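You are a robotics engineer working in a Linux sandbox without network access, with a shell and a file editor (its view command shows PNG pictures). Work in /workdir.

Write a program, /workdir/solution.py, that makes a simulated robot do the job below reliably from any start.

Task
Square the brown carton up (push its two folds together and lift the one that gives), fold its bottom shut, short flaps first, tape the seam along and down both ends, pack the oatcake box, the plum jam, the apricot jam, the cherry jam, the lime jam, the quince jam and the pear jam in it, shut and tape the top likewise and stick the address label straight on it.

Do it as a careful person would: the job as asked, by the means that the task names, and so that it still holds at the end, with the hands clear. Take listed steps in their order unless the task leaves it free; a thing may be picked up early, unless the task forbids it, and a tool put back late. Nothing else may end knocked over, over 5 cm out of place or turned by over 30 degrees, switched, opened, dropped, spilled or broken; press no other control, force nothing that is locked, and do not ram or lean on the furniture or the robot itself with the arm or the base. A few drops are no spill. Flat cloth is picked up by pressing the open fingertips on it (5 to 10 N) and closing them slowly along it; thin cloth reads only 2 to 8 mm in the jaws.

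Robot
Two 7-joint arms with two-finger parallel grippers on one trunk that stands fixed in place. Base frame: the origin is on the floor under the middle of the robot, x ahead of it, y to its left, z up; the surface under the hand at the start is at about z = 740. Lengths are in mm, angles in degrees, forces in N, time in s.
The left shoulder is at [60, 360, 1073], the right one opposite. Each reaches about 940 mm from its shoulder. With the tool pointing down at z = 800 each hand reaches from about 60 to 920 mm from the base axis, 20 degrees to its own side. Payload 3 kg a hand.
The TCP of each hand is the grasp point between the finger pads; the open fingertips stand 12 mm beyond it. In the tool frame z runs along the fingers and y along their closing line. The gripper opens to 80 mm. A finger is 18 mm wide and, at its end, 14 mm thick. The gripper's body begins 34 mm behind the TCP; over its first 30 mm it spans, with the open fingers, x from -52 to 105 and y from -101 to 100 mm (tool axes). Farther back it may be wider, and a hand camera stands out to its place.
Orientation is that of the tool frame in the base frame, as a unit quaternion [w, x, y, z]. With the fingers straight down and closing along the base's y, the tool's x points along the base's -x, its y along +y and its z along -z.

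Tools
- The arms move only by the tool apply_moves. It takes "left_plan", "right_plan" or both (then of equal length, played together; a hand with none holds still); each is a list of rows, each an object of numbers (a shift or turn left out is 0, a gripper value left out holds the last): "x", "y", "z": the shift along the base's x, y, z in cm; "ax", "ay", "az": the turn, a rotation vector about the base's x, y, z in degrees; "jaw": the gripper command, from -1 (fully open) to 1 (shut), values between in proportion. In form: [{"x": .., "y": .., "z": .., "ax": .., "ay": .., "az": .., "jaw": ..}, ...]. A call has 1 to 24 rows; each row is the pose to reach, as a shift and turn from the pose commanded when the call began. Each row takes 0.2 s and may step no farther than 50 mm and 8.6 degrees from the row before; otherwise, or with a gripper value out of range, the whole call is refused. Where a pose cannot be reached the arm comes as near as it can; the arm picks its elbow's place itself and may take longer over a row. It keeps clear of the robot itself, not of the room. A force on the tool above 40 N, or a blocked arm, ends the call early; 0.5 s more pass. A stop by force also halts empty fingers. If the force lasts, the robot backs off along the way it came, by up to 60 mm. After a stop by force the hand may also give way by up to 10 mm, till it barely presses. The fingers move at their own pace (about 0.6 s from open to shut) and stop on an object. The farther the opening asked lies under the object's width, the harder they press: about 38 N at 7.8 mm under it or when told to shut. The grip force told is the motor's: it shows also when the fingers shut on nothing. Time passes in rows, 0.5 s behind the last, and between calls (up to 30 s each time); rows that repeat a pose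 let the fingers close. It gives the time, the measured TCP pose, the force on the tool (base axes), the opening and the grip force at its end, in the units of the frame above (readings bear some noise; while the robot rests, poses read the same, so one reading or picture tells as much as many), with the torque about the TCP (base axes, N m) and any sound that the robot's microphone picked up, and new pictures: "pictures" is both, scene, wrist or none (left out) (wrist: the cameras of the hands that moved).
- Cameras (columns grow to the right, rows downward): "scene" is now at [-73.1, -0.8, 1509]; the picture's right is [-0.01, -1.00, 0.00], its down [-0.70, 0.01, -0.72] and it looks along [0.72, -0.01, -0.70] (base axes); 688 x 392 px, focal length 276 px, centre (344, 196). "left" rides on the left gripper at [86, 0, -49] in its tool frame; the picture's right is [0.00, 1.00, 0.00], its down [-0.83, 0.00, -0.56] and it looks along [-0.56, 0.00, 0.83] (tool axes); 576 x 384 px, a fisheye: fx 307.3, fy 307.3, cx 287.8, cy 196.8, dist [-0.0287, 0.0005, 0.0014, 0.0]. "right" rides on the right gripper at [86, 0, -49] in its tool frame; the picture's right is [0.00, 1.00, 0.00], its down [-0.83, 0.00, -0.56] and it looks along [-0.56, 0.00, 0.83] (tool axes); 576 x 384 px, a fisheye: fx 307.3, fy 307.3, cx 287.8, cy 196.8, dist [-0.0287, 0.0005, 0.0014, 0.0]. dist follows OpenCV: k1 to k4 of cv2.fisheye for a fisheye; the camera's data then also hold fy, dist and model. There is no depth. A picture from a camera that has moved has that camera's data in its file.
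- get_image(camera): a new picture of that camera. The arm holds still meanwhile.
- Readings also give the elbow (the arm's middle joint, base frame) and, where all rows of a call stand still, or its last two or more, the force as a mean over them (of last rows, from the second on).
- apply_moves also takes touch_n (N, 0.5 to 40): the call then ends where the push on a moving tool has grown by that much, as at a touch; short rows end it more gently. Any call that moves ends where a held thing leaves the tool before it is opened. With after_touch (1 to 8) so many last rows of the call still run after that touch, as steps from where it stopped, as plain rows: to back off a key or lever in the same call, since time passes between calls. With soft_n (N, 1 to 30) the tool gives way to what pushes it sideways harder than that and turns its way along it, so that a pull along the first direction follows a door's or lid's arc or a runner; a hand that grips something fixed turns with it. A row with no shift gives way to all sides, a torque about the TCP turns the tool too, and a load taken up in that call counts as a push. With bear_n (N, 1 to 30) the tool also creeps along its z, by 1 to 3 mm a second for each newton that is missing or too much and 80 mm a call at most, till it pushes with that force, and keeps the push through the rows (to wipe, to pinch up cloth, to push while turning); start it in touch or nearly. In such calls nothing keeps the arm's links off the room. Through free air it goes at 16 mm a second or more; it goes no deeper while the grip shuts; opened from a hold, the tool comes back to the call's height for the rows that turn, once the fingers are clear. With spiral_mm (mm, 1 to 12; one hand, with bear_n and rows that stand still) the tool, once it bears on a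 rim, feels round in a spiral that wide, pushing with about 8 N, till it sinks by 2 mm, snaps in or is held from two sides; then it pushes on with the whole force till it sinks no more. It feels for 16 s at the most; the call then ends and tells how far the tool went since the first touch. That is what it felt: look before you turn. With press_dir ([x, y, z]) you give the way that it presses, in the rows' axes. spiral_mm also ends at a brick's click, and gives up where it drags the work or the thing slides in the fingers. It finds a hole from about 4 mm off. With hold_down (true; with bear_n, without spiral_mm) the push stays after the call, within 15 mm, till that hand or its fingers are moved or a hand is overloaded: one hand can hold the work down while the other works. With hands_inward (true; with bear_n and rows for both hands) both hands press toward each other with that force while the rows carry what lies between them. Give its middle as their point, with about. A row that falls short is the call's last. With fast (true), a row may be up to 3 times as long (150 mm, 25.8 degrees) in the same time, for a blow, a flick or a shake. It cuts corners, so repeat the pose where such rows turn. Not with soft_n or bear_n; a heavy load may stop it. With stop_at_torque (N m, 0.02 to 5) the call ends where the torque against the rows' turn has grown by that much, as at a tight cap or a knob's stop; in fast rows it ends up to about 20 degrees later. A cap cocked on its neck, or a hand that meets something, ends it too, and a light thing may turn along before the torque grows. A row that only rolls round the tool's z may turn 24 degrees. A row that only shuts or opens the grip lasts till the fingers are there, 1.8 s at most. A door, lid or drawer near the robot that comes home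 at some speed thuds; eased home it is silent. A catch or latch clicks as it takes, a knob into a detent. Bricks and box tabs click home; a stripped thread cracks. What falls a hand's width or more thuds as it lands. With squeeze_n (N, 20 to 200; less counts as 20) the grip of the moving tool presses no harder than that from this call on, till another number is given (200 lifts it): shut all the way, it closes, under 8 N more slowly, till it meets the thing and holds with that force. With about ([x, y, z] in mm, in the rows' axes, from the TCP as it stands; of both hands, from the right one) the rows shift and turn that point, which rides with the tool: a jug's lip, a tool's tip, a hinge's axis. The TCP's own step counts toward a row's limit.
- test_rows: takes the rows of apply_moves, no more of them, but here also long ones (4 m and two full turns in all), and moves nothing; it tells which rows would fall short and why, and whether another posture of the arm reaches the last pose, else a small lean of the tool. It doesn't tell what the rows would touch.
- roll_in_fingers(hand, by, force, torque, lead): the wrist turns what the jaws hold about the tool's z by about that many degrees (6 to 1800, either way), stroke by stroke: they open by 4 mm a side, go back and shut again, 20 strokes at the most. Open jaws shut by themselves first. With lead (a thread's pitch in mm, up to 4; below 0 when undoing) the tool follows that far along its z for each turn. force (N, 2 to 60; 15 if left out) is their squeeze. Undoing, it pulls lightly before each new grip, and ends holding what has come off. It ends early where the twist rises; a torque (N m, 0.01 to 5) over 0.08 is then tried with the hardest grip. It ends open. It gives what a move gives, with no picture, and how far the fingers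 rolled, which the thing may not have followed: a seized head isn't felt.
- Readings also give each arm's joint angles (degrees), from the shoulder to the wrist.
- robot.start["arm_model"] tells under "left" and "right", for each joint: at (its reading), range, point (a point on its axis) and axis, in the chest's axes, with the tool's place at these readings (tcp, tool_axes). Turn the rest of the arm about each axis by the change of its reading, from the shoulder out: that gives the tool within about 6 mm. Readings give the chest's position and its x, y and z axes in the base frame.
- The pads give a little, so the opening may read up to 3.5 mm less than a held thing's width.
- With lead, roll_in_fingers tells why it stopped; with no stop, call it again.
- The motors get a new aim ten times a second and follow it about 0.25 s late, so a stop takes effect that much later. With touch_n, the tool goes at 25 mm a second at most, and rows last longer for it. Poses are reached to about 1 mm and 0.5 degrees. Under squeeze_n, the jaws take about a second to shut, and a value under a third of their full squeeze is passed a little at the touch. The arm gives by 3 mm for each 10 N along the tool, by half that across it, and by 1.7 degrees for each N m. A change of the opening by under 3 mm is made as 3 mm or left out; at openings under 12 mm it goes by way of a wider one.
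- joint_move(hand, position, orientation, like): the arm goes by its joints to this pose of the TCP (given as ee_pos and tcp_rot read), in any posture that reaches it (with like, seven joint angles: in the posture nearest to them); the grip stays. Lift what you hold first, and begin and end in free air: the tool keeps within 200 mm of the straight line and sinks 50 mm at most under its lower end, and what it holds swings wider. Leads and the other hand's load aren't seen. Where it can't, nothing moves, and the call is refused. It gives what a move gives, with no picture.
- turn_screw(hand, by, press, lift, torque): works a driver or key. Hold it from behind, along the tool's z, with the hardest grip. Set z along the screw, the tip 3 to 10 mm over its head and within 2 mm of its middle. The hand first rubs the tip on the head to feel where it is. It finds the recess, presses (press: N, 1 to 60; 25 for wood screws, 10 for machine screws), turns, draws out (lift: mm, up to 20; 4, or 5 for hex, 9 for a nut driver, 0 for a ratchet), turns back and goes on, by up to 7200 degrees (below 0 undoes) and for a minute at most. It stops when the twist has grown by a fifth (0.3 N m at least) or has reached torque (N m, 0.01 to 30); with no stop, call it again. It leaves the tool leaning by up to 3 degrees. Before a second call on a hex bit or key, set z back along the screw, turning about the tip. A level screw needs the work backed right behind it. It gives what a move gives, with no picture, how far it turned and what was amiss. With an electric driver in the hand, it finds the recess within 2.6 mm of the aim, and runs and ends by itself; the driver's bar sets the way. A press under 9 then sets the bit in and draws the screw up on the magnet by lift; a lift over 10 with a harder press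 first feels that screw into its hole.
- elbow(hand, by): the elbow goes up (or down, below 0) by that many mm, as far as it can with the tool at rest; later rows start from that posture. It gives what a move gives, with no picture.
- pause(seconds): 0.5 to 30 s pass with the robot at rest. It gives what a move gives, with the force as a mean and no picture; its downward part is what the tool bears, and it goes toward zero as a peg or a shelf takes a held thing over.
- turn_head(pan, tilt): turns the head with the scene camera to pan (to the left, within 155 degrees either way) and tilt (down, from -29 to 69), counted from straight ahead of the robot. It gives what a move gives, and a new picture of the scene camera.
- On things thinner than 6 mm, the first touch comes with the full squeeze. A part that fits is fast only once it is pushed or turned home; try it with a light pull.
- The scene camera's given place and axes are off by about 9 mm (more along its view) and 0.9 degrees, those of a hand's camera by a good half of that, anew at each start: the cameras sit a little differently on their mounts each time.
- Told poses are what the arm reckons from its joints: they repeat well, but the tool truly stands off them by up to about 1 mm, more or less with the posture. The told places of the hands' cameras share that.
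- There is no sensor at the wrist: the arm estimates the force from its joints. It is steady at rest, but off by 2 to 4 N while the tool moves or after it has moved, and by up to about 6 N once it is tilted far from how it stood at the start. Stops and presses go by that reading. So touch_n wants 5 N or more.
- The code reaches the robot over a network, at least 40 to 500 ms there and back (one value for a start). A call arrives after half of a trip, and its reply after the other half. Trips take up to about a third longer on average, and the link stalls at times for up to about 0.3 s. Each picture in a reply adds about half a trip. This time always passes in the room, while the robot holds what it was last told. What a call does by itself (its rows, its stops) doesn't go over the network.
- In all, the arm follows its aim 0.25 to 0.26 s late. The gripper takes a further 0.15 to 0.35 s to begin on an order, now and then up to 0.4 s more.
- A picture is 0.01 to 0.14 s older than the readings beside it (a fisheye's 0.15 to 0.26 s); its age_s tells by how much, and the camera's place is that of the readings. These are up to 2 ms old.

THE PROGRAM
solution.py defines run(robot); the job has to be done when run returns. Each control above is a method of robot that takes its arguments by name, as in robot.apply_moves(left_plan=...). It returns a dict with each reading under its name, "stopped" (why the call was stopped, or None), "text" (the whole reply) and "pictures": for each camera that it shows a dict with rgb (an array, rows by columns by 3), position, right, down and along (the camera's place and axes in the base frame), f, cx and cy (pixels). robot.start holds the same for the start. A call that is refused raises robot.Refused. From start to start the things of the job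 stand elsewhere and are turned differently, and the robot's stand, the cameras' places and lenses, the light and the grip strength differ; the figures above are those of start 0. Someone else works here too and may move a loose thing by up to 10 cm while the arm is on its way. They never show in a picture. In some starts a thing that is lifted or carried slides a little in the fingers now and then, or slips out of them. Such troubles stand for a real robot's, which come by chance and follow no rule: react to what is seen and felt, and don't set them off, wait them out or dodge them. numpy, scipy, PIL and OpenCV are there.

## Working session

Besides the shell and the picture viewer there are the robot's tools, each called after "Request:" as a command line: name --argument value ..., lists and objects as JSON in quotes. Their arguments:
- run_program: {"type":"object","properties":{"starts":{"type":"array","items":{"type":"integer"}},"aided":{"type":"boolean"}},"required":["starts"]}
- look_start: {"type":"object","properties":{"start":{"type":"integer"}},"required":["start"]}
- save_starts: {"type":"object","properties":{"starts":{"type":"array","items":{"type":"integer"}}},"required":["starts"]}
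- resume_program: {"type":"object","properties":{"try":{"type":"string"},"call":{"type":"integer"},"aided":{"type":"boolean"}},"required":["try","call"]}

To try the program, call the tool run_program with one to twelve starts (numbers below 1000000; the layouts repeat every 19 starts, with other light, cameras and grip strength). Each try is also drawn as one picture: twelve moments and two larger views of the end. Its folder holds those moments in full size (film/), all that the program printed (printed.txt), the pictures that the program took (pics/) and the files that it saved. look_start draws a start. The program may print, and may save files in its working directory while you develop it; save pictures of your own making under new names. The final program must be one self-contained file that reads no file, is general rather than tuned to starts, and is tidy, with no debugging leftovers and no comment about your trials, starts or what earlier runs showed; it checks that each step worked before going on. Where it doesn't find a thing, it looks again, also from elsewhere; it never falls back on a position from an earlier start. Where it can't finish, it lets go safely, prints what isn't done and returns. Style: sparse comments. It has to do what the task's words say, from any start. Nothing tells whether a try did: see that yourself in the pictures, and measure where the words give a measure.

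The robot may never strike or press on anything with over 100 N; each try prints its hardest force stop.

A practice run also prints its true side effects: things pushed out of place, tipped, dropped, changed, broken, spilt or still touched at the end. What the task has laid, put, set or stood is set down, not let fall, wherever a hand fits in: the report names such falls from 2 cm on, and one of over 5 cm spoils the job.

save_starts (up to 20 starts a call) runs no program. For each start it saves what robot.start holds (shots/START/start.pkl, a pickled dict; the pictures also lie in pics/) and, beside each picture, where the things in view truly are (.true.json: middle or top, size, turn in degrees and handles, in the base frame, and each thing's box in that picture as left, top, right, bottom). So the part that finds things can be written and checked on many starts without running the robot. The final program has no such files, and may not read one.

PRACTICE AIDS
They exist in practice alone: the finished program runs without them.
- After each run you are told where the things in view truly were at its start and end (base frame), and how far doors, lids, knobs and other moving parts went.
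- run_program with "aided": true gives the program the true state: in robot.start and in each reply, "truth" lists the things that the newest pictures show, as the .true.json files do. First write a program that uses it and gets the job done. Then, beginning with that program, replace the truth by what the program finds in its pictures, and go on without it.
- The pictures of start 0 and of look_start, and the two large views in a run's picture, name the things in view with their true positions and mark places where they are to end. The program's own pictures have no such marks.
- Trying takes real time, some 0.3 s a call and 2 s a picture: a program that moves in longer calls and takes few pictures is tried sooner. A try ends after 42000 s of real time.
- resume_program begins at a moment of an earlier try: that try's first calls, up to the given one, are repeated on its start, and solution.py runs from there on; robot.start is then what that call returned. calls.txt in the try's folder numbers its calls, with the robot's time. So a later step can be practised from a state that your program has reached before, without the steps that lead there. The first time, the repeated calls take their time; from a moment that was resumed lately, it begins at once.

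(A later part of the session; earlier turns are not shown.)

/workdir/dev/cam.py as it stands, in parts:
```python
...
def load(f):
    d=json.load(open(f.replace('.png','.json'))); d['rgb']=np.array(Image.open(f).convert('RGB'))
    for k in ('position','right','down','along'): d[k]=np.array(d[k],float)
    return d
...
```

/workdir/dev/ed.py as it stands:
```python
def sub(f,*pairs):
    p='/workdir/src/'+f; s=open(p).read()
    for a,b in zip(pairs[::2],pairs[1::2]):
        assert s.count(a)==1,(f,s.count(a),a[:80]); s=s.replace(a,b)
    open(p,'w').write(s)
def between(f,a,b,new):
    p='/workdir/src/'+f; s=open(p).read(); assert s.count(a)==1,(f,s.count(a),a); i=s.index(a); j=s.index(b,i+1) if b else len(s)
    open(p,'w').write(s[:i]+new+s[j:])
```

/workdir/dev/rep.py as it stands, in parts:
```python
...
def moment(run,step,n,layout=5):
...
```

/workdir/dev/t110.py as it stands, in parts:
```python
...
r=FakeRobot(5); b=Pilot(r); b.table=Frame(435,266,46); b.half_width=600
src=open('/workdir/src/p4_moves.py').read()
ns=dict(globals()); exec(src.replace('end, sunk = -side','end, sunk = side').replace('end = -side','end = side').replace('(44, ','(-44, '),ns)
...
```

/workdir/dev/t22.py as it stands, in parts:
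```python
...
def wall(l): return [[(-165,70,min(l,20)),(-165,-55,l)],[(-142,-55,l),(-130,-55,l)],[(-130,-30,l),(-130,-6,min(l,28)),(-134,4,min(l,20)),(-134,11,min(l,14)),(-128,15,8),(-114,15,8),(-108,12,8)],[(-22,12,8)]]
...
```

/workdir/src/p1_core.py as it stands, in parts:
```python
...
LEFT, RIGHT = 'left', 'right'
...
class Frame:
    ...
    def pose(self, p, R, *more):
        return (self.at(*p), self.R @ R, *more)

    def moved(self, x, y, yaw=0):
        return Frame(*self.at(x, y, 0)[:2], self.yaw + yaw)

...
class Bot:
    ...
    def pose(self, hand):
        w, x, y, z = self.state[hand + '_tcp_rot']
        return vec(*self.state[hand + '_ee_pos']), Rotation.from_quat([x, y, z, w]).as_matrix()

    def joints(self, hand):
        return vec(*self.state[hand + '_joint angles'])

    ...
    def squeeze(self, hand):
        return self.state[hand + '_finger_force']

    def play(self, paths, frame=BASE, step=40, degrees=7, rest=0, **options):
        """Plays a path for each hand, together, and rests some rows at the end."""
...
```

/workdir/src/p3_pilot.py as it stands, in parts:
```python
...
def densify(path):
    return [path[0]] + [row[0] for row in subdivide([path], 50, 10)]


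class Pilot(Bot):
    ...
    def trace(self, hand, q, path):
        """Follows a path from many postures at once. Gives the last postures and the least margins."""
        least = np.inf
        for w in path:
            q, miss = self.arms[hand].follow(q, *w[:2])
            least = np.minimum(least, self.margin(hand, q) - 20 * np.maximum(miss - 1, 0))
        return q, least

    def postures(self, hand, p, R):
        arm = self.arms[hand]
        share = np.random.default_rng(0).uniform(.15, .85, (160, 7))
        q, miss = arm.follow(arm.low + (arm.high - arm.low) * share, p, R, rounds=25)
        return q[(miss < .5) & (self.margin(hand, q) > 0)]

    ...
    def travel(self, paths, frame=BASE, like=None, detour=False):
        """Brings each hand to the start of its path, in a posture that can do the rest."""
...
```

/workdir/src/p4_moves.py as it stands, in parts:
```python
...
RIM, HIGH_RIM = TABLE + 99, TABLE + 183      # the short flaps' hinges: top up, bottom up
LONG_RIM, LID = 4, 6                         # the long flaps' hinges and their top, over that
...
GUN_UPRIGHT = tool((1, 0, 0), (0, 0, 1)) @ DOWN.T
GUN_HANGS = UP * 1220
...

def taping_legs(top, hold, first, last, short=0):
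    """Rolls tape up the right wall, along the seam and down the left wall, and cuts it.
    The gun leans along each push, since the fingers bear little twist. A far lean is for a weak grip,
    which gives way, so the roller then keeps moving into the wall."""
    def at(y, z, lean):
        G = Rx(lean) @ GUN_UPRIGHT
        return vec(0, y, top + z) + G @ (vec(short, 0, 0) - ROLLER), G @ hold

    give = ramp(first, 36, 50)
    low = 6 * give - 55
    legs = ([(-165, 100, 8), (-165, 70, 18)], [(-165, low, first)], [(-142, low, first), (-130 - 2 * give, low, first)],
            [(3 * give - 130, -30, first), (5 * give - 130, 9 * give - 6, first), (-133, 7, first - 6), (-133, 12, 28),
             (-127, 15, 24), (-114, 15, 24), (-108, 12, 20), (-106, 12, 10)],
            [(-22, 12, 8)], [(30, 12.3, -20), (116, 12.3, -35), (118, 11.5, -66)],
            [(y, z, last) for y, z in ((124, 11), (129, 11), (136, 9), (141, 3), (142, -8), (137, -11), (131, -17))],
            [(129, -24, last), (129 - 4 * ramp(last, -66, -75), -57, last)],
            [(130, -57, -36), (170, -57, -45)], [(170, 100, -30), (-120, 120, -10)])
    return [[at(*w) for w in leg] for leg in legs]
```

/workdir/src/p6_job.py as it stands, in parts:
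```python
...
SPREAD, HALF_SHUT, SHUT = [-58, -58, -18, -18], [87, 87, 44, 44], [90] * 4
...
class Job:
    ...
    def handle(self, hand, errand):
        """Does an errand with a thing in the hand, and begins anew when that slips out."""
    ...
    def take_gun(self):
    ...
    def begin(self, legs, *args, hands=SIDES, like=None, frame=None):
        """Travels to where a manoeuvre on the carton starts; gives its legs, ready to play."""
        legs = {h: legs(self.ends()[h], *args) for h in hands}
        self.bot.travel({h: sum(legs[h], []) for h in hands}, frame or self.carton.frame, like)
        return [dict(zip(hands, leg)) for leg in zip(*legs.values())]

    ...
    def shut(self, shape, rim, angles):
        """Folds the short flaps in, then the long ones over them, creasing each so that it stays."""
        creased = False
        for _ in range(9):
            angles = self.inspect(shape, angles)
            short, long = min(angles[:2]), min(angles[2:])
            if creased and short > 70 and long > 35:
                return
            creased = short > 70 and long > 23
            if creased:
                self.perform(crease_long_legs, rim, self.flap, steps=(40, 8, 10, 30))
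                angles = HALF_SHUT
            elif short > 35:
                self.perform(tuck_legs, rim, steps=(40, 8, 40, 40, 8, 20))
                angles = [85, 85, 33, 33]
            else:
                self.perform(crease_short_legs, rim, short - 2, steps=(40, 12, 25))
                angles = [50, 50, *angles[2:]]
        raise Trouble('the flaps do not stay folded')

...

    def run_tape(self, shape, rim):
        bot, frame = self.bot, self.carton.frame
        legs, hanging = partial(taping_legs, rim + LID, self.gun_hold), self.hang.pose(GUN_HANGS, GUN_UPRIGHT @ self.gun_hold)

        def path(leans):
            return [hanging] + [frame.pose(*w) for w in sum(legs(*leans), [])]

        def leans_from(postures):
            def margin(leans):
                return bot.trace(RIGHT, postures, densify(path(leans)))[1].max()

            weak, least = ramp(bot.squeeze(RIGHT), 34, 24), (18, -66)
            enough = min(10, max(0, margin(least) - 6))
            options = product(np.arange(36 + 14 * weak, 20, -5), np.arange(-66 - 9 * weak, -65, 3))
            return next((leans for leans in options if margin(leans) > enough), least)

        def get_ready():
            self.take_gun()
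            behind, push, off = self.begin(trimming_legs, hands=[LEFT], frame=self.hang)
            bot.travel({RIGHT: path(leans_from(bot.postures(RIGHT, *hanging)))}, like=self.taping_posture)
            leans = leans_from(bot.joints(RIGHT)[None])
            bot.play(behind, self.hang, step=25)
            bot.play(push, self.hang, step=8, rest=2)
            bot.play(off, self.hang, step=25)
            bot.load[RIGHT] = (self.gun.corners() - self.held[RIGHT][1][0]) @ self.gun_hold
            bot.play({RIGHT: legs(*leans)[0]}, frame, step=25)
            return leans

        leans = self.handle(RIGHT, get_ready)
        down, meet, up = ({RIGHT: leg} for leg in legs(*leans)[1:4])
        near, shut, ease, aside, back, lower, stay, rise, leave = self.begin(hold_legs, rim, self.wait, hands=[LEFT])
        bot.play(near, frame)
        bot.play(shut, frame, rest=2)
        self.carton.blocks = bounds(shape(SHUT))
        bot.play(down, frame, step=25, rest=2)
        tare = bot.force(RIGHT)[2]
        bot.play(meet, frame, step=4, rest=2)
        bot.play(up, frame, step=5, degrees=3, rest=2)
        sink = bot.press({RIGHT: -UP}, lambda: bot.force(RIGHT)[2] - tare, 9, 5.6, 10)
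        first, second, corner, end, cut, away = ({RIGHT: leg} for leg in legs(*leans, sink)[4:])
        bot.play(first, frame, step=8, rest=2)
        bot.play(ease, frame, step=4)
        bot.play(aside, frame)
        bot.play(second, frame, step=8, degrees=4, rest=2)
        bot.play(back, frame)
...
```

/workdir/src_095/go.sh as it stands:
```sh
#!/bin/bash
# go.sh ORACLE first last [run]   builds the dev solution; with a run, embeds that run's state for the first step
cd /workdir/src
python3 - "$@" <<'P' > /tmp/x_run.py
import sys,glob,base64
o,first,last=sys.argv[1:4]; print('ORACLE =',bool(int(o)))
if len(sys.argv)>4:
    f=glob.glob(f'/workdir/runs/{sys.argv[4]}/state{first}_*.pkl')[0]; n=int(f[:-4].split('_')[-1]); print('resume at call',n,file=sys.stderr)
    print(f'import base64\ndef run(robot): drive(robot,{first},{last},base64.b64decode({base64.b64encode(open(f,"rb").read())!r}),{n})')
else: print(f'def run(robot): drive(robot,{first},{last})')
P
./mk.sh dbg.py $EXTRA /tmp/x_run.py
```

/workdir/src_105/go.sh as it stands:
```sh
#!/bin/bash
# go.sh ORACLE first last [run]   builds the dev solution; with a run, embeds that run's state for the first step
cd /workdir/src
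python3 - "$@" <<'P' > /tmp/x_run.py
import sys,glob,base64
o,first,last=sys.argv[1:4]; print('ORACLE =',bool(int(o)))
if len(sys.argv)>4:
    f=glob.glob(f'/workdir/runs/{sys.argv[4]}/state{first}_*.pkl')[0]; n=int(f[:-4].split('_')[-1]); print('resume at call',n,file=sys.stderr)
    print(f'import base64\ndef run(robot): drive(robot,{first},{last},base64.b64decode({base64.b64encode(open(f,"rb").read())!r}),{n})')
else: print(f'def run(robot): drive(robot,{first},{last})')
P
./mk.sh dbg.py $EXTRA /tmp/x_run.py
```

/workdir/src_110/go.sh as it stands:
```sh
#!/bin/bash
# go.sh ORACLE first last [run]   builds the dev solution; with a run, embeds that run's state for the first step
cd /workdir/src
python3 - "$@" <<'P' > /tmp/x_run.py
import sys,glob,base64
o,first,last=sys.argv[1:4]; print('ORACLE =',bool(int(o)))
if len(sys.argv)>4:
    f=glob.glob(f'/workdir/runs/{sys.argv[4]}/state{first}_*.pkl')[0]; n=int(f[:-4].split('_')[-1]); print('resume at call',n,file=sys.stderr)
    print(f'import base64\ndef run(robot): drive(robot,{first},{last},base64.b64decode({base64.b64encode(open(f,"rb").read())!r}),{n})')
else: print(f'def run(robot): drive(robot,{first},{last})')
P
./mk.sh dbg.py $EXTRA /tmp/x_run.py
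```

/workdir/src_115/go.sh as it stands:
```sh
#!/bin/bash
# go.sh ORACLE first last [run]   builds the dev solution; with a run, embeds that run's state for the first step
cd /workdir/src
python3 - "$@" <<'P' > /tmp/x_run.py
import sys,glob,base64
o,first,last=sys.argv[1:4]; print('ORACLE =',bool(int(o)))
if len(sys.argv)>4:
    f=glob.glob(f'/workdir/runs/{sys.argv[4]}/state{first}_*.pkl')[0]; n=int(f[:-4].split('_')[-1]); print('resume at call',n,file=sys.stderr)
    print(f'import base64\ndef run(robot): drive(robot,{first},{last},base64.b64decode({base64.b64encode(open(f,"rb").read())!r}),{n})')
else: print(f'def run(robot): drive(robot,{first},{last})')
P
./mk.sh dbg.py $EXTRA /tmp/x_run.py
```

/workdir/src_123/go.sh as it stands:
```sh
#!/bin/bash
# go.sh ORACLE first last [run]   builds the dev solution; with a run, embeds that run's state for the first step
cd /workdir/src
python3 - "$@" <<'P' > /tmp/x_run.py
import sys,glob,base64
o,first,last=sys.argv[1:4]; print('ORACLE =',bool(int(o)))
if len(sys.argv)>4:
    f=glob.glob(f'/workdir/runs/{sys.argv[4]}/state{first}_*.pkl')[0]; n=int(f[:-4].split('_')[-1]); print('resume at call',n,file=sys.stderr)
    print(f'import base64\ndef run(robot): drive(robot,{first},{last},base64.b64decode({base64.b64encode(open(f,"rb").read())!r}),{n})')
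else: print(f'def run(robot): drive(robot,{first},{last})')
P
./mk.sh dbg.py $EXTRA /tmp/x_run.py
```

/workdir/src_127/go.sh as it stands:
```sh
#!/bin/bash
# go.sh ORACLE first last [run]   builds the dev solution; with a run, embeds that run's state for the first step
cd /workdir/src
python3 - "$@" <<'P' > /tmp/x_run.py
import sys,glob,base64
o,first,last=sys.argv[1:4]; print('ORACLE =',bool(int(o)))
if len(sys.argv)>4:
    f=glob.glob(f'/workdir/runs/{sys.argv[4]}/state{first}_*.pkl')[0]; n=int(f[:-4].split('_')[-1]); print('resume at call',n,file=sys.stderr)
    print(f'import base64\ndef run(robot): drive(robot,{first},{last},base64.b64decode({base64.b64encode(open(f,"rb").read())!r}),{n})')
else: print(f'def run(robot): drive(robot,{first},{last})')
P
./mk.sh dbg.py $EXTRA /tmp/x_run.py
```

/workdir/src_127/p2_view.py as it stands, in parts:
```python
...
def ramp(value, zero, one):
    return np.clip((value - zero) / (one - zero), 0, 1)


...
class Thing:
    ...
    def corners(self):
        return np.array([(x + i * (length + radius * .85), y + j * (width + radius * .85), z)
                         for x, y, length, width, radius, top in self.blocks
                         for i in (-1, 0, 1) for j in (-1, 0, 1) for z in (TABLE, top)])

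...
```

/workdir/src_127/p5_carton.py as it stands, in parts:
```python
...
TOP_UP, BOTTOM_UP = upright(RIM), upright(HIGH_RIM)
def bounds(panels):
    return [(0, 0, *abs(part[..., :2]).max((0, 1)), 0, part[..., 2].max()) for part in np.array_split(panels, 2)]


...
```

```bash
cd /workdir/dev; cat > t137.py <<'E'
from rep import *
from multiprocessing import Pool
np.set_printoptions(linewidth=200,suppress=True)
r,job=moment('139_start176',11,949); b=job.bot; b.things.remove(job.gun)
N=job.taping.moved(0,0,3).moved(-68,-10)
def f(a):
    dx,dy,yaw=a; fr=N.moved(dx,dy,yaw); o=[]
    hanging=fr.moved(-40,-120).pose(GUN_HANGS, GUN_UPRIGHT @ job.gun_hold)
    Q=b.postures(RIGHT,*hanging); Q=Q[(Q[:,1]>30)&(Q[:,1]<65)&(Q[:,0]<0)][:10]
    if not len(Q): return a,None
    for rim,sh in (HIGH_RIM,BOTTOM_UP),(RIM,TOP_UP):
        job.carton.frame=fr; job.carton.blocks=bounds(sh(HALF_SHUT))
        o.append([round(np.sort(b.trace(RIGHT,Q,densify([hanging]+[fr.pose(*w) for w in sum(taping_legs(rim+LID,job.gun_hold,first,-72),[])]))[1])[-2:][0]) for first in (18,30,35,40,45,50)])
    return a,o
with Pool(os.cpu_count()) as p:
    for a,o in p.imap(f,list(product((58,68,80),(0,10,20,30),(-9,-3,3,9)))): print(a,o)
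E
OMP_NUM_THREADS=1 python3 t137.py
```

```text
(58, 0, -9) [[-11, -21, -30, -35, -33, -34], [-17, -22, -34, -41, -70, -84]]
(58, 0, -3) [[1, -3, -5, -6, -8, -182], [-2, -5, -25, -170, -170, -170]]
(58, 0, 3) [[10, 7, 0, -1, -178, -180], [11, -178, -178, -178, -178, -178]]
(58, 0, 9) [[-178, -178, -178, -178, -178, -178], [-311, -355, -355, -355, -372, -476]]
(58, 10, -9) [[-16, -21, -23, -31, -31, -30], [-26, -25, -28, -37, -58, -74]]
(58, 10, -3) [[8, -2, -4, -6, -7, -181], [6, -3, -4, -172, -172, -172]]
(58, 10, 3) [[13, 10, 4, 0, -178, -179], [12, -180, -180, -180, -180, -180]]
(58, 10, 9) [[-178, -178, -178, -178, -178, -178], [-186, -186, -186, -200, -319, -426]]
(58, 20, -9) [[-24, -23, -23, -25, -29, -26], [-58, -57, -59, -61, -61, -64]]
(58, 20, -3) [[3, 0, -4, -5, -7, -181], [11, -2, -3, -176, -176, -176]]
(58, 20, 3) [[14, 11, 6, 0, -178, -176], [13, -180, -180, -180, -180, -180]]
(58, 20, 9) [[-176, -176, -176, -176, -176, -176], [-203, -203, -203, -203, -269, -379]]
(58, 30, -9) [[-42, -41, -41, -41, -41, -42], [-140, -139, -144, -148, -151, -149]]
(58, 30, -3) [[0, -4, -6, -7, -7, -181], [7, -1, -2, -104, -180, -180]]
(58, 30, 3) [[13, 11, 9, 0, -177, -181], [15, -179, -179, -179, -179, -179]]
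(58, 30, 9) [[-185, -185, -185, -185, -185, -185], [-224, -228, -228, -228, -228, -334]]
(68, 0, -9) [[-13, -18, -28, -31, -29, -30], [-43, -42, -43, -43, -71, -103]]
(68, 0, -3) [[3, -1, -2, -3, -3, -177], [3, -1, -168, -168, -168, -168]]
(68, 0, 3) [[-3, -4, -31, -54, -180, -180], [-170, -170, -170, -170, -170, -210]]
(68, 0, 9) [[-111, -179, -179, -179, -179, -179], [-246, -246, -246, -317, -434, -540]]
(68, 10, -9) [[-29, -29, -29, -29, -30, -31], [-120, -119, -121, -122, -125, -124]]
(68, 10, -3) [[4, -1, -1, -2, -3, -179], [7, 1, 0, -170, -170, -170]]
(68, 10, 3) [[17, 13, 2, 0, -182, -184], [11, -173, -173, -173, -173, -173]]
(68, 10, 9) [[-184, -184, -184, -184, -184, -184], [-192, -205, -205, -258, -377, -485]]
(68, 20, -9) [[-57, -57, -57, -57, -57, -58], [-2754, -2754, -2754, -2754, -2754, -2754]]
(68, 20, -3) [[4, 0, -1, -2, -2, -180], [7, 4, 0, -171, -171, -171]]
(68, 20, 3) [[4, 7, 0, 0, -181, -184], [-176, -176, -176, -176, -176, -176]]
(68, 20, 9) [[-180, -180, -180, -180, -180, -180], [-195, -230, -230, -230, -323, -433]]
(68, 30, -9) [[-2421, -2421, -2421, -2421, -2421, -2421], [-355, -354, -356, -358, -358, -356]]
(68, 30, -3) [[5, 1, -1, -1, -5, -181], [7, 5, 0, -173, -173, -173]]
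(68, 30, 3) [[19, 9, 0, 0, -179, -181], [17, -178, -178, -178, -178, -178]]
(68, 30, 9) [[-179, -179, -179, -179, -179, -179], [-193, -241, -241, -241, -273, -384]]
(80, 0, -9) [[-2135, -2135, -2135, -2135, -145, -145], [-2468, -2468, -2468, -2468, -2468, -2468]]
(80, 0, -3) [[9, 1, -1, -2, -16, -163], [9, 3, -168, -168, -168, -168]]
(80, 0, 3) [[-12, -13, -14, -15, -172, -177], [-160, -160, -160, -160, -160, -255]]
(80, 0, 9) [[-23, -82, -49, -20, -174, -2670], [-182, -214, -277, -404, -525, -640]]
(80, 10, -9) [[-180, -179, -179, -181, -182, -181], [-2495, -2495, -2495, -2495, -487, -486]]
(80, 10, -3) [[10, 5, 4, 0, -15, -165], [12, 0, -169, -169, -169, -169]]
(80, 10, 3) [[21, 4, 1, -6, -175, -178], [13, -163, -163, -163, -163, -214]]
(80, 10, 9) [[-157, -178, -178, -178, -179, -180], [-179, -237, -237, -341, -462, -576]]
(80, 20, -9) [[-2180, -2180, -2180, -2180, -2180, -2180], [-454, -452, -454, -456, -454, -461]]
(80, 20, -3) [[7, 7, 6, 0, -16, -166], [5, 0, -13, -170, -170, -170]]
(80, 20, 3) [[25, 5, 0, -7, -177, -179], [9, -166, -166, -166, -166, -175]]
(80, 20, 9) [[-60, -151, -180, -180, -183, -186], [-175, -252, -252, -288, -403, -516]]
(80, 30, -9) [[-373, -372, -371, -372, -374, -376], [-553, -550, -557, -562, -562, -552]]
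(80, 30, -3) [[-2, -2, -3, -4, -20, -167], [-7, -9, -19, -170, -170, -170]]
(80, 30, 3) [[24, 6, 0, -8, -178, -179], [10, -169, -169, -169, -169, -169]]
(80, 30, 9) [[-67, -81, -85, -86, -184, -184], [-177, -177, -177, -239, -350, -460]]
```

```bash
cd /workdir/dev; cat > e.py <<'E'
from ed import *
sub('p4_moves.py',"def taping_legs(top, hold, first, last, short=0):","def taping_legs(top, hold, give, first, last, short=0):",
'''    The gun leans along each push, since the fingers bear little twist. A far lean is for a weak grip,
    which gives way, so the roller then keeps moving into the wall."""''',
'''    The gun leans along each push, since the fingers bear little twist. If they give way (0 to 1),
    the roller keeps moving into the wall."""''',
"    give = ramp(first, 36, 50)\n","")
between('p6_job.py',"    def run_tape(self, shape, rim):","        leans = self.handle(RIGHT, get_ready)",'''    def run_tape(self, shape, rim):
        bot, frame = self.bot, self.carton.frame
        hanging, least = self.hang.pose(GUN_HANGS, GUN_UPRIGHT @ self.gun_hold), (18, -66)

        def weak():
            return ramp(bot.squeeze(RIGHT), 34, 24)

        def legs(*leans):
            return taping_legs(rim + LID, self.gun_hold, weak(), *leans)

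        def path(leans):
            return [hanging] + [frame.pose(*w) for w in sum(legs(*leans), [])]

        def leans_from(postures):
            def margin(leans):
                return bot.trace(RIGHT, postures, densify(path(leans)))[1].max()

            enough = min(10, max(0, margin(least) - 6))
            options = product(np.arange(36 + 14 * weak(), 20, -5), np.arange(-66 - 9 * weak(), -65, 3))
            return next((leans for leans in options if margin(leans) > enough), least)

        def get_ready():
            self.take_gun()
            behind, push, off = self.begin(trimming_legs, hands=[LEFT], frame=self.hang)
            try:
                bot.travel({RIGHT: path(leans_from(bot.postures(RIGHT, *hanging)))}, like=self.taping_posture)
            except NoWay:
                bot.travel({RIGHT: path(least)}, like=self.taping_posture)
            leans = leans_from(bot.joints(RIGHT)[None])
            bot.play(behind, self.hang, step=25)
            bot.play(push, self.hang, step=8, rest=2)
            bot.play(off, self.hang, step=25)
            bot.load[RIGHT] = (self.gun.corners() - self.held[RIGHT][1][0]) @ self.gun_hold
            bot.play({RIGHT: legs(*leans)[0]}, frame, step=25)
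            return leans

''')
sub('p6_job.py','''        angles = HALF_SHUT
        for _ in range(2):
            self.align''','''        angles = HALF_SHUT
        for _ in range(3):
            self.align''')
E
cat ed.py; python3 e.py; sed -n '/def run_tape/,/def spread/p' ../src/p6_job.py | sed -n 28,45p; grep -n "taping_legs" ../src/*.py *.py | grep -v "^t[0-9]"; A=1 N=40 OMP_NUM_THREADS=1 python3 fake.py 5 0; cd ../src; ./go.sh 0 11 11 139_start176
```

```text
def sub(f,*pairs):
    p='/workdir/src/'+f; s=open(p).read()
    for a,b in zip(pairs[::2],pairs[1::2]):
        assert s.count(a)==1,(f,s.count(a),a[:80]); s=s.replace(a,b)
    open(p,'w').write(s)
def between(f,a,b,new):
    p='/workdir/src/'+f; s=open(p).read(); assert s.count(a)==1,(f,s.count(a),a); i=s.index(a); j=s.index(b,i+1) if b else len(s)
    open(p,'w').write(s[:i]+new+s[j:])
                bot.travel({RIGHT: path(least)}, like=self.taping_posture)
            leans = leans_from(bot.joints(RIGHT)[None])
            bot.play(behind, self.hang, step=25)
            bot.play(push, self.hang, step=8, rest=2)
            bot.play(off, self.hang, step=25)
            bot.load[RIGHT] = (self.gun.corners() - self.held[RIGHT][1][0]) @ self.gun_hold
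            bot.play({RIGHT: legs(*leans)[0]}, frame, step=25)
            return leans

        leans = self.handle(RIGHT, get_ready)
        down, meet, up = ({RIGHT: leg} for leg in legs(*leans)[1:4])
        near, shut, ease, aside, back, lower, stay, rise, leave = self.begin(hold_legs, rim, self.wait, hands=[LEFT])
        bot.play(near, frame)
        bot.play(shut, frame, rest=2)
        self.carton.blocks = bounds(shape(SHUT))
        bot.play(down, frame, step=25, rest=2)
        tare = bot.force(RIGHT)[2]
        bot.play(meet, frame, step=4, rest=2)
../src/p4_moves.py:206:def taping_legs(top, hold, give, first, last, short=0):
../src/p6_job.py:653:            return taping_legs(rim + LID, self.gun_hold, weak(), *leans)
e.py:2:sub('p4_moves.py',"def taping_legs(top, hold, first, last, short=0):","def taping_legs(top, hold, give, first, last, short=0):",
e.py:16:            return taping_legs(rim + LID, self.gun_hold, weak(), *leans)
5: t=1873 calls=708 jm=23 moved=8 longJM 403 left pack:733>stow:747>put:282>travel:143
    longJM 434 left stick_label:796>lay_label:780>travel:143
    longJM 609 left stand_at:109>travel:143
0: t=1130 calls=408 jm=10 moved=6 resume at call 783
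```

Request:
resume_program --try "139_start176" --call 783 --aided true

```text
start 176: the program ran to its end; ended at 1842 s after 25 calls; force stops 3, the hardest at 51 N; side effects: none; picture: runs/140_start176/film.png
truly, at the start (base frame, mm): oatcake box middle [323.0, 628.0, 770.0], turned 107.0 degrees; brown carton inside top [558.0, 540.0, 828.0], turned -50.0 degrees; plum jam middle [411.0, 362.0, 772.0], turned -14.0 degrees; apricot jam middle [291.0, 507.0, 772.0], turned 135.0 degrees; cherry jam middle [255.0, 766.0, 772.0], turned 53.0 degrees; lime jam middle [709.0, 136.0, 772.0], turned 39.0 degrees; quince jam middle [807.0, 29.0, 772.0], turned 22.0 degrees; pear jam middle [735.0, 278.0, 772.0], turned -35.0 degrees; address label middle [444.0, 736.0, 815.0], turned -50.0 degrees; brown carton left bottom flap middle [500.0, 538.0, 749.0], turned to 0.0 degrees (shut 90.0, open 0.0); brown carton front bottom flap middle [520.0, 508.0, 742.0], turned to 0.0 degrees (shut 90.0, open 0.0); brown carton back bottom flap middle [629.0, 378.0, 752.0], turned to 0.0 degrees (shut 90.0, open 0.0); brown carton left wall middle [570.0, 595.0, 749.0], turned to 2.0 degrees (shut 90.0, open 0.0); brown carton right bottom flap middle [654.0, 353.0, 745.0], turned to -0.0 degrees (shut 90.0, open 0.0)
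truly, at the end (base frame, mm): brown carton middle [555.0, 239.0, 792.0], turned 149.0 degrees; oatcake box middle [613.0, 340.0, 773.0], turned -123.0 degrees; plum jam middle [564.0, 397.0, 779.0], turned -25.0 degrees; apricot jam middle [511.0, 306.0, 779.0], turned -37.0 degrees; cherry jam middle [543.0, 348.0, 779.0], turned -86.0 degrees; lime jam middle [700.0, 321.0, 779.0], turned 39.0 degrees; quince jam middle [631.0, 225.0, 779.0], turned 124.0 degrees; pear jam middle [653.0, 274.0, 779.0], turned 94.0 degrees; address label middle [444.0, 736.0, 815.0], turned -50.0 degrees; brown carton left top flap middle [673.0, 270.0, 863.0], turned to 55.8 degrees (shut 90.0, open 0.0); brown carton front top flap middle [556.0, 241.0, 886.0], turned to 2.5 degrees (shut 90.0, open 0.0); brown carton left wall middle [703.0, 252.0, 792.0], turned to 89.3 degrees (shut 90.0, open 0.0); brown carton right top flap middle [528.0, 358.0, 859.0], turned to 63.2 degrees (shut 90.0, open 0.0); brown carton back top flap middle [645.0, 394.0, 886.0], turned to -6.8 degrees (shut 90.0, open 0.0); brown carton right wall middle [495.0, 377.0, 792.0], turned to 89.3 degrees (shut 90.0, open 0.0); brown carton back wall middle [643.0, 389.0, 792.0], turned to 90.7 degrees (shut 90.0, open 0.0)
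truly, parts that move: brown carton left bottom flap turns from 90 (shut) to 0 (open) degrees: 0 at the start, 0 to 100.5 on the way, 89.7 at the end; brown carton front bottom flap turns from 90 (shut) to 0 (open) degrees: 0 at the start, 0 to 90.3 on the way, 90 at the end; brown carton back bottom flap turns from 90 (shut) to 0 (open) degrees: 0 at the start, 0 to 90 on the way, 90 at the end; brown carton left wall turns from 90 (shut) to 0 (open) degrees: 2 at the start, 2 to 134.9 on the way, 89.3 at the end; brown carton right bottom flap turns from 90 (shut) to 0 (open) degrees: -0 at the start, -0 to 101.4 on the way, 89.7 at the end; brown carton back wall turns from 90 (shut) to 0 (open) degrees: 178 at the start, 45.1 to 178 on the way, 90.7 at the end; brown carton back top flap turns from 90 (shut) to 0 (open) degrees: 0 at the start, -42.8 to 1 on the way, -6.8 at the end; brown carton left top flap turns from 90 (shut) to 0 (open) degrees: 0 at the start, -112.1 to 106.6 on the way, 55.8 at the end
FAIL 11 taping the top 806 <lambda>:2033>tape:2133>tape:1847>align:1842>slide:1836>tumble:1790>begin:1727>travel:2247>travel:795>set_out:817 NoWay('no safe way for the arm')
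```

```bash
cd /workdir; python3 dev/lg.py 140_start176 | cut -c1-220 | head -40; sed -n '738,790p' runs/139_start176/calls.txt | tr '\n' ';' | cut -c1-1500; echo;  sed -n '738,790p' runs/140_start176/calls.txt | tr '\n' ';' | cut -c1-1500
```

```text
783 STEP 11 taping the top wall 0
787 refind tape gun True  moved 2.3 err [1.  0.5 0.1]
804 CARTON top 2 guess (587.7, 257.0, 41.7) [87, 87, 44, 44] got (599.0, 314.2, 58.7) [61, 52, -8, 4] 0.64 true (599.0, 314.5, -121.0) [56, 63, 2, -7] [89.3]
806 FAIL <lambda>:2033>tape:2133>tape:1847>align:1842>slide:1836>tumble:1790>begin:1727>travel:2247>travel:795>set_out:817 NoWay('no safe way for the arm')
738 1680.8 s apply_moves;739 1682.1 s pause;740 1682.3 s get_image;741 1682.5 s get_image;742 1687.0 s apply_moves;743 1689.2 s apply_moves;744 1692.3 s apply_moves;745 1693.6 s apply_moves;746 1694.9 s apply_moves;747 1697.4 s apply_moves;748 1701.1 s apply_moves;749 1702.3 s pause;750 1702.4 s get_image;751 1702.7 s get_image;752 1707.0 s apply_moves;753 1709.3 s apply_moves;754 1712.6 s apply_moves;755 1716.0 s apply_moves;756 1718.9 s apply_moves;757 1722.4 s apply_moves;758 1723.6 s pause;759 1723.8 s get_image;760 1724.1 s get_image;761 1728.8 s apply_moves;762 1732.5 s apply_moves;763 1734.8 s apply_moves;764 1738.8 s apply_moves;765 1746.0 s apply_moves;766 1753.8 s apply_moves;767 1756.8 s apply_moves;768 1759.7 s apply_moves;769 1762.0 s apply_moves;770 1766.2 s apply_moves;771 1770.1 s apply_moves;772 1771.3 s pause;773 1771.5 s get_image;774 1771.8 s get_image;775 1774.6 s apply_moves;776 1776.9 s apply_moves;777 1781.6 s apply_moves;778 1784.1 s apply_moves;779 1786.6 s apply_moves;780 1788.4 s apply_moves;781 1789.6 s pause;782 1789.7 s get_image;783 1790.0 s get_image;784 1794.8 s apply_moves;785 1798.3 s apply_moves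;786 1799.5 s pause;787 1799.7 s get_image;788 1801.0 s apply_moves;789 1805.5 s apply_moves;790 1807.2 s apply_moves;

738 1666.4 s apply_moves;739 1667.7 s pause;740 1667.9 s get_image;741 1668.2 s get_image;742 1672.5 s apply_moves;743 1674.8 s apply_moves;744 1678.5 s apply_moves;745 1679.8 s apply_moves;746 1681.1 s apply_moves;747 1683.6 s apply_moves;748 1687.1 s apply_moves;749 1688.3 s pause;750 1688.5 s get_image;751 1688.8 s get_image;752 1693.1 s apply_moves;753 1695.3 s apply_moves;754 1698.6 s apply_moves;755 1702.0 s apply_moves;756 1704.9 s apply_moves;757 1708.5 s apply_moves;758 1709.7 s pause;759 1709.9 s get_image;760 1710.2 s get_image;761 1714.7 s apply_moves;762 1718.4 s apply_moves;763 1720.7 s apply_moves;764 1724.8 s apply_moves;765 1726.5 s apply_moves;766 1743.1 s apply_moves;767 1746.0 s apply_moves;768 1748.9 s apply_moves;769 1751.2 s apply_moves;770 1755.5 s apply_moves;771 1759.4 s apply_moves;772 1760.6 s pause;773 1760.8 s get_image;774 1761.1 s get_image;775 1763.7 s apply_moves;776 1766.0 s apply_moves;777 1769.0 s apply_moves;778 1771.5 s apply_moves;779 1774.0 s apply_moves;780 1775.9 s apply_moves;781 1777.1 s pause;782 1777.3 s get_image;783 1777.6 s get_image;784 1781.8 s apply_moves;785 1785.5 s apply_moves;786 1786.7 s pause;787 1786.8 s get_image;788 1788.3 s apply_moves;789 1792.4 s joint_move;790 1795.9 s apply_moves;
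```

View /workdir/runs/140_start176/film.png

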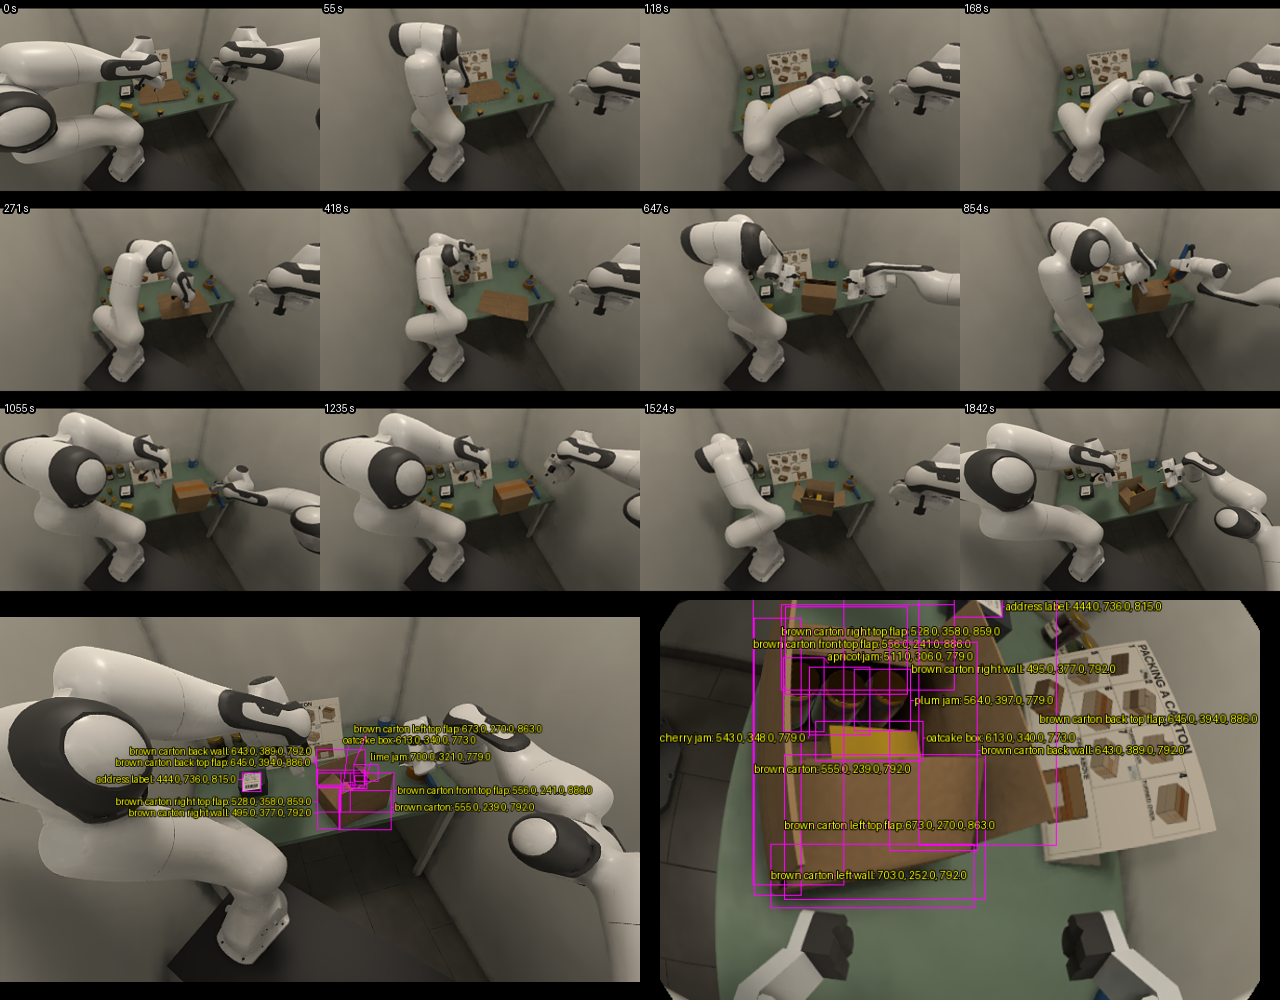

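```bash
cd /workdir; python3 dev/lg.py 139_start176 741 757 | cut -c1-200; echo; python3 dev/lg.py 139_start100 765 792 | cut -c1-200; grep -n "def peeling_legs" -A14 src/p4_moves.py
```

```text
741 get_i shut:1817>inspect:1407>look:1304  
741 CARTON top 2 guess (564.0, 281.8, 17.6) [-58, -58, -18, -18] got (564.4, 280.7, 17.5) [-58, -58, -20, -14] 0.62 true (564.5, 280.5, -163.1) [-58, -58, -17, -19] [89.9]
742 apply travel:2240>travel:797>play:249 l[487 558 985]F[-1 1 0]w80 r[661 9 985]F[0 0 1]w80 
743 apply shut:1829>perform:1742>play:249 l[492 544 855]F[0 0 -2]w80 r[656 24 855]F[0 1 1]w80 
744 apply shut:1829>perform:1742>play:249 l[518 466 903]F[0 1 -1]w80 r[633 104 906]F[1 0 1]w80 row 13 (left hand): passed its limit at 43 N 
745 apply back_out:1735>shift:279>play:249 l[515 474 929]F[0 0 -2]w80 r[636 93 930]F[1 0 -1]w80 
746 apply back_out:1735>shift:279>play:249 l[509 493 944]F[1 -1 -1]w80 r[642 75 945]F[0 1 -1]w80 
747 apply back_out:1735>shift:279>play:249 l[509 493 1044]F[0 0 -2]w80 r[642 75 1046]F[-1 1 0]w80 
748 apply travel:2240>travel:797>play:249 l[489 518 1036]F[0 0 -1]w80 r[640 42 1035]F[0 1 -1]w80 
749 pause inspect:1407>look:1303>rest:269 l[489 518 1036]F[0 0 -1]w80 r[640 42 1035]F[0 1 -1]w80 
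750 get_i shut:1817>inspect:1407>look:1304  
751 get_i shut:1817>inspect:1407>look:1304  
751 CARTON top 2 guess (564.4, 280.7, 17.5) [50, 50, -20, -14] got (564.0, 281.8, 17.1) [-30, -24, -20, -14] 0.65 true (564.5, 280.5, -163.1) [-27, -29, -17, -19] [89.9]
752 apply travel:2240>travel:797>play:249 l[497 533 1014]F[1 0 0]w80 r[650 36 1015]F[-1 0 0]w80 
753 apply shut:1829>perform:1742>play:249 l[502 518 885]F[0 1 0]w80 r[645 51 884]F[0 0 0]w80 
754 apply shut:1829>perform:1742>play:249 l[528 432 889]F[-1 1 0]w80 r[618 138 889]F[1 -1 3]w80 
755 apply shut:1829>perform:1742>play:249 l[536 408 837]F[1 -3 6]w80 r[612 161 839]F[1 5 6]w80 
756 apply shut:1829>perform:1742>play:249 l[521 456 978]F[0 1 -2]w80 r[626 114 978]F[-1 1 0]w80 
757 apply travel:2240>travel:797>play:249 l[491 521 1036]F[0 0 -2]w80 r[638 43 1035]F[1 1 0]w80 

765 get_i slide:1838>inspect:1407>look:1304  
766 get_i slide:1838>inspect:1407>look:1304  
766 CARTON top 2 guess (582.2, 307.9, 38.6) [90, 90, 90, 90] got (585.0, 307.5, 37.6) [88, 132, 88, 86] 0.8 true (586.5, 307.5, -142.3) [90, 90, 90, 90] [89.9]
766 STEP 12 sticking the label on wall 2333
767 apply set_out:807>change_posture:841>play:249 l[426 502 1030]F[1 0 -2]w80 r[678 70 1031]F[0 -2 -2]w80 
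768 joint set_out:807>change_posture:845>reposture:307 l[370 676 905]F[1 1 0]w80 r[678 70 1031]F[-1 0 -2]w80 
769 apply travel:2240>travel:797>play:249 l[370 676 905]F[2 2 0]w55 r[677 70 1030]F[1 0 -2]w80 
770 apply stick_label:1996>peel_label:1963>play:249 l[378 682 845]F[2 1 0]w26 r[677 70 1030]F[1 0 -2]w80 
771 pause peel_label:1964>look:1303>rest:269 l[378 683 846]F[1 1 0]w26 r[677 70 1030]F[1 0 -2]w80 
772 get_i stick_label:1996>peel_label:1964>look:1304  
772 refind label True  moved 0.3 err [ 0.   2.  -0.3]
773 apply stick_label:1996>peel_label:1969>play:249 l[412 712 835]F[2 2 0]w26 r[677 70 1030]F[1 -1 -2]w80 
774 apply peel_label:1970>grip:283>play:249 l[414 713 837]F[0 2 0]w4 r[677 70 1030]F[1 -1 -2]w80 row 1 (left hand): passed its limit at 40 N 
775 apply stick_label:1996>peel_label:1972>play:249 l[403 704 843]F[2 1 0]w0 r[677 70 1030]F[1 -1 -2]w80 
776 apply stick_label:1996>peel_label:1973>play:249 l[380 686 963]F[2 2 0]w0 r[677 70 1030]F[1 -1 -2]w80 
777 pause peel_label:1974>look:1303>rest:269 l[380 686 963]F[2 1 0]w0 r[677 70 1030]F[1 -2 -2]w80 
778 get_i stick_label:1996>peel_label:1974>look:1304  
778 REFIND label False  moved 0.0 err [50.5  1.4 -0.3]
779 apply travel:2240>travel:797>play:249 l[380 686 963]F[1 0 0]w0 r[652 148 990]F[3 -1 -2]w30 
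780 apply set_out:807>change_posture:841>play:249 l[380 686 1023]F[2 2 0]w0 r[652 148 990]F[2 0 -3]w30 
781 joint set_out:807>change_posture:845>reposture:307 l[548 284 1023]F[1 0 -2]w0 r[652 148 990]F[2 -1 -3]w30 
782 apply travel:2240>travel:797>play:249 l[548 283 996]F[2 0 -1]w0 r[652 148 990]F[2 -2 -2]w30 
782 MARGIN left 6 stick_label>lay_label>begin
783 apply stick_label:1998>lay_label:1983>play:249 l[548 284 956]F[0 0 -2]w0 r[653 148 990]F[1 0 -2]w30 
784 apply stick_label:1998>lay_label:1985>play:249 l[527 312 873]F[1 2 -1]w0 r[653 148 990]F[2 -2 -2]w30 
785 apply stick_label:1998>lay_label:1987>play:249 l[527 312 874]F[1 1 0]w0 r[570 256 874]F[1 -2 0]w30 
786 apply stick_label:1998>lay_label:1988>play:249 l[527 312 874]F[2 1 0]w0 r[570 256 860]F[0 0 6]w30 
787 apply lay_label:1989>grip:283>play:249 l[527 312 874]F[1 2 -1]w12 r[570 256 860]F[0 0 5]w30 
788 apply stick_label:1998>lay_label:1990>play:249 l[505 340 870]F[4 0 -2]w12 r[570 256 860]F[0 0 5]w30 
789 apply stick_label:1998>lay_label:1991>play:249 l[488 360 935]F[2 0 -2]w12 r[570 256 860]F[0 2 4]w30 
790 apply stick_label:1998>lay_label:1992>play:249 l[489 360 935]F[1 0 -2]w12 r[653 148 990]F[0 -1 -2]w30 
791 apply set_out:807>change_posture:841>play:249 l[489 360 935]F[1 0 -2]w12 r[653 148 990]F[0 -1 -2]w30 
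792 joint set_out:807>change_posture:845>reposture:307 l[432 506 1030]F[1 1 -1]w12 r[652 148 990]F[0 -1 -2]w30 
176:def peeling_legs(hold):
177-    """In the label's frame: scoops up its free end and, once the fingers have shut, peels it off its stand."""
178-    legs = [(-95, 90), (-85, 30)], [(-85, 8), (-55, 6), (-46, 12), (-40, 20)], [(-50, 30)], [(-80, 150)]
179-    return [[(vec(x, 0, LABEL_TOP + z), hold) for x, z in leg] for leg in legs]
180-
181-
182-def labelling_legs(side, flap, hold):
183-    """Sets the hanging label's edge on a long flap, lays it down and draws the opened fingers off."""
184-    legs = [(3, 150), (3, 110)], [(3, 92), (10, 80), (26, 55), (37, 34), (39, 28)], [(48, 24), (76, 24)], [(102, 90)]
185-    return [[(vec(44 * flap, y, RIM + LID + z), Rz(-90) @ hold, opening) for y, z in leg]
186-            for leg, opening in zip(legs, (0, 0, 12, 12))]
187-
188-
189-def pinning_legs(side, flap):
190-    """Holds the label down while the other hand comes off its glue."""
```

```bash
cd /workdir/src; ./go.sh 0 0 99; tail -2 ../solution.py; grep -n "except NoWay" -A1 ../solution.py | tail -4
```

```text
ORACLE = False
def run(robot): drive(robot,0,99)
1493-            return False
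--
1880:            except NoWay:
1881-                bot.travel({RIGHT: path(least)}, like=self.taping_posture)
```

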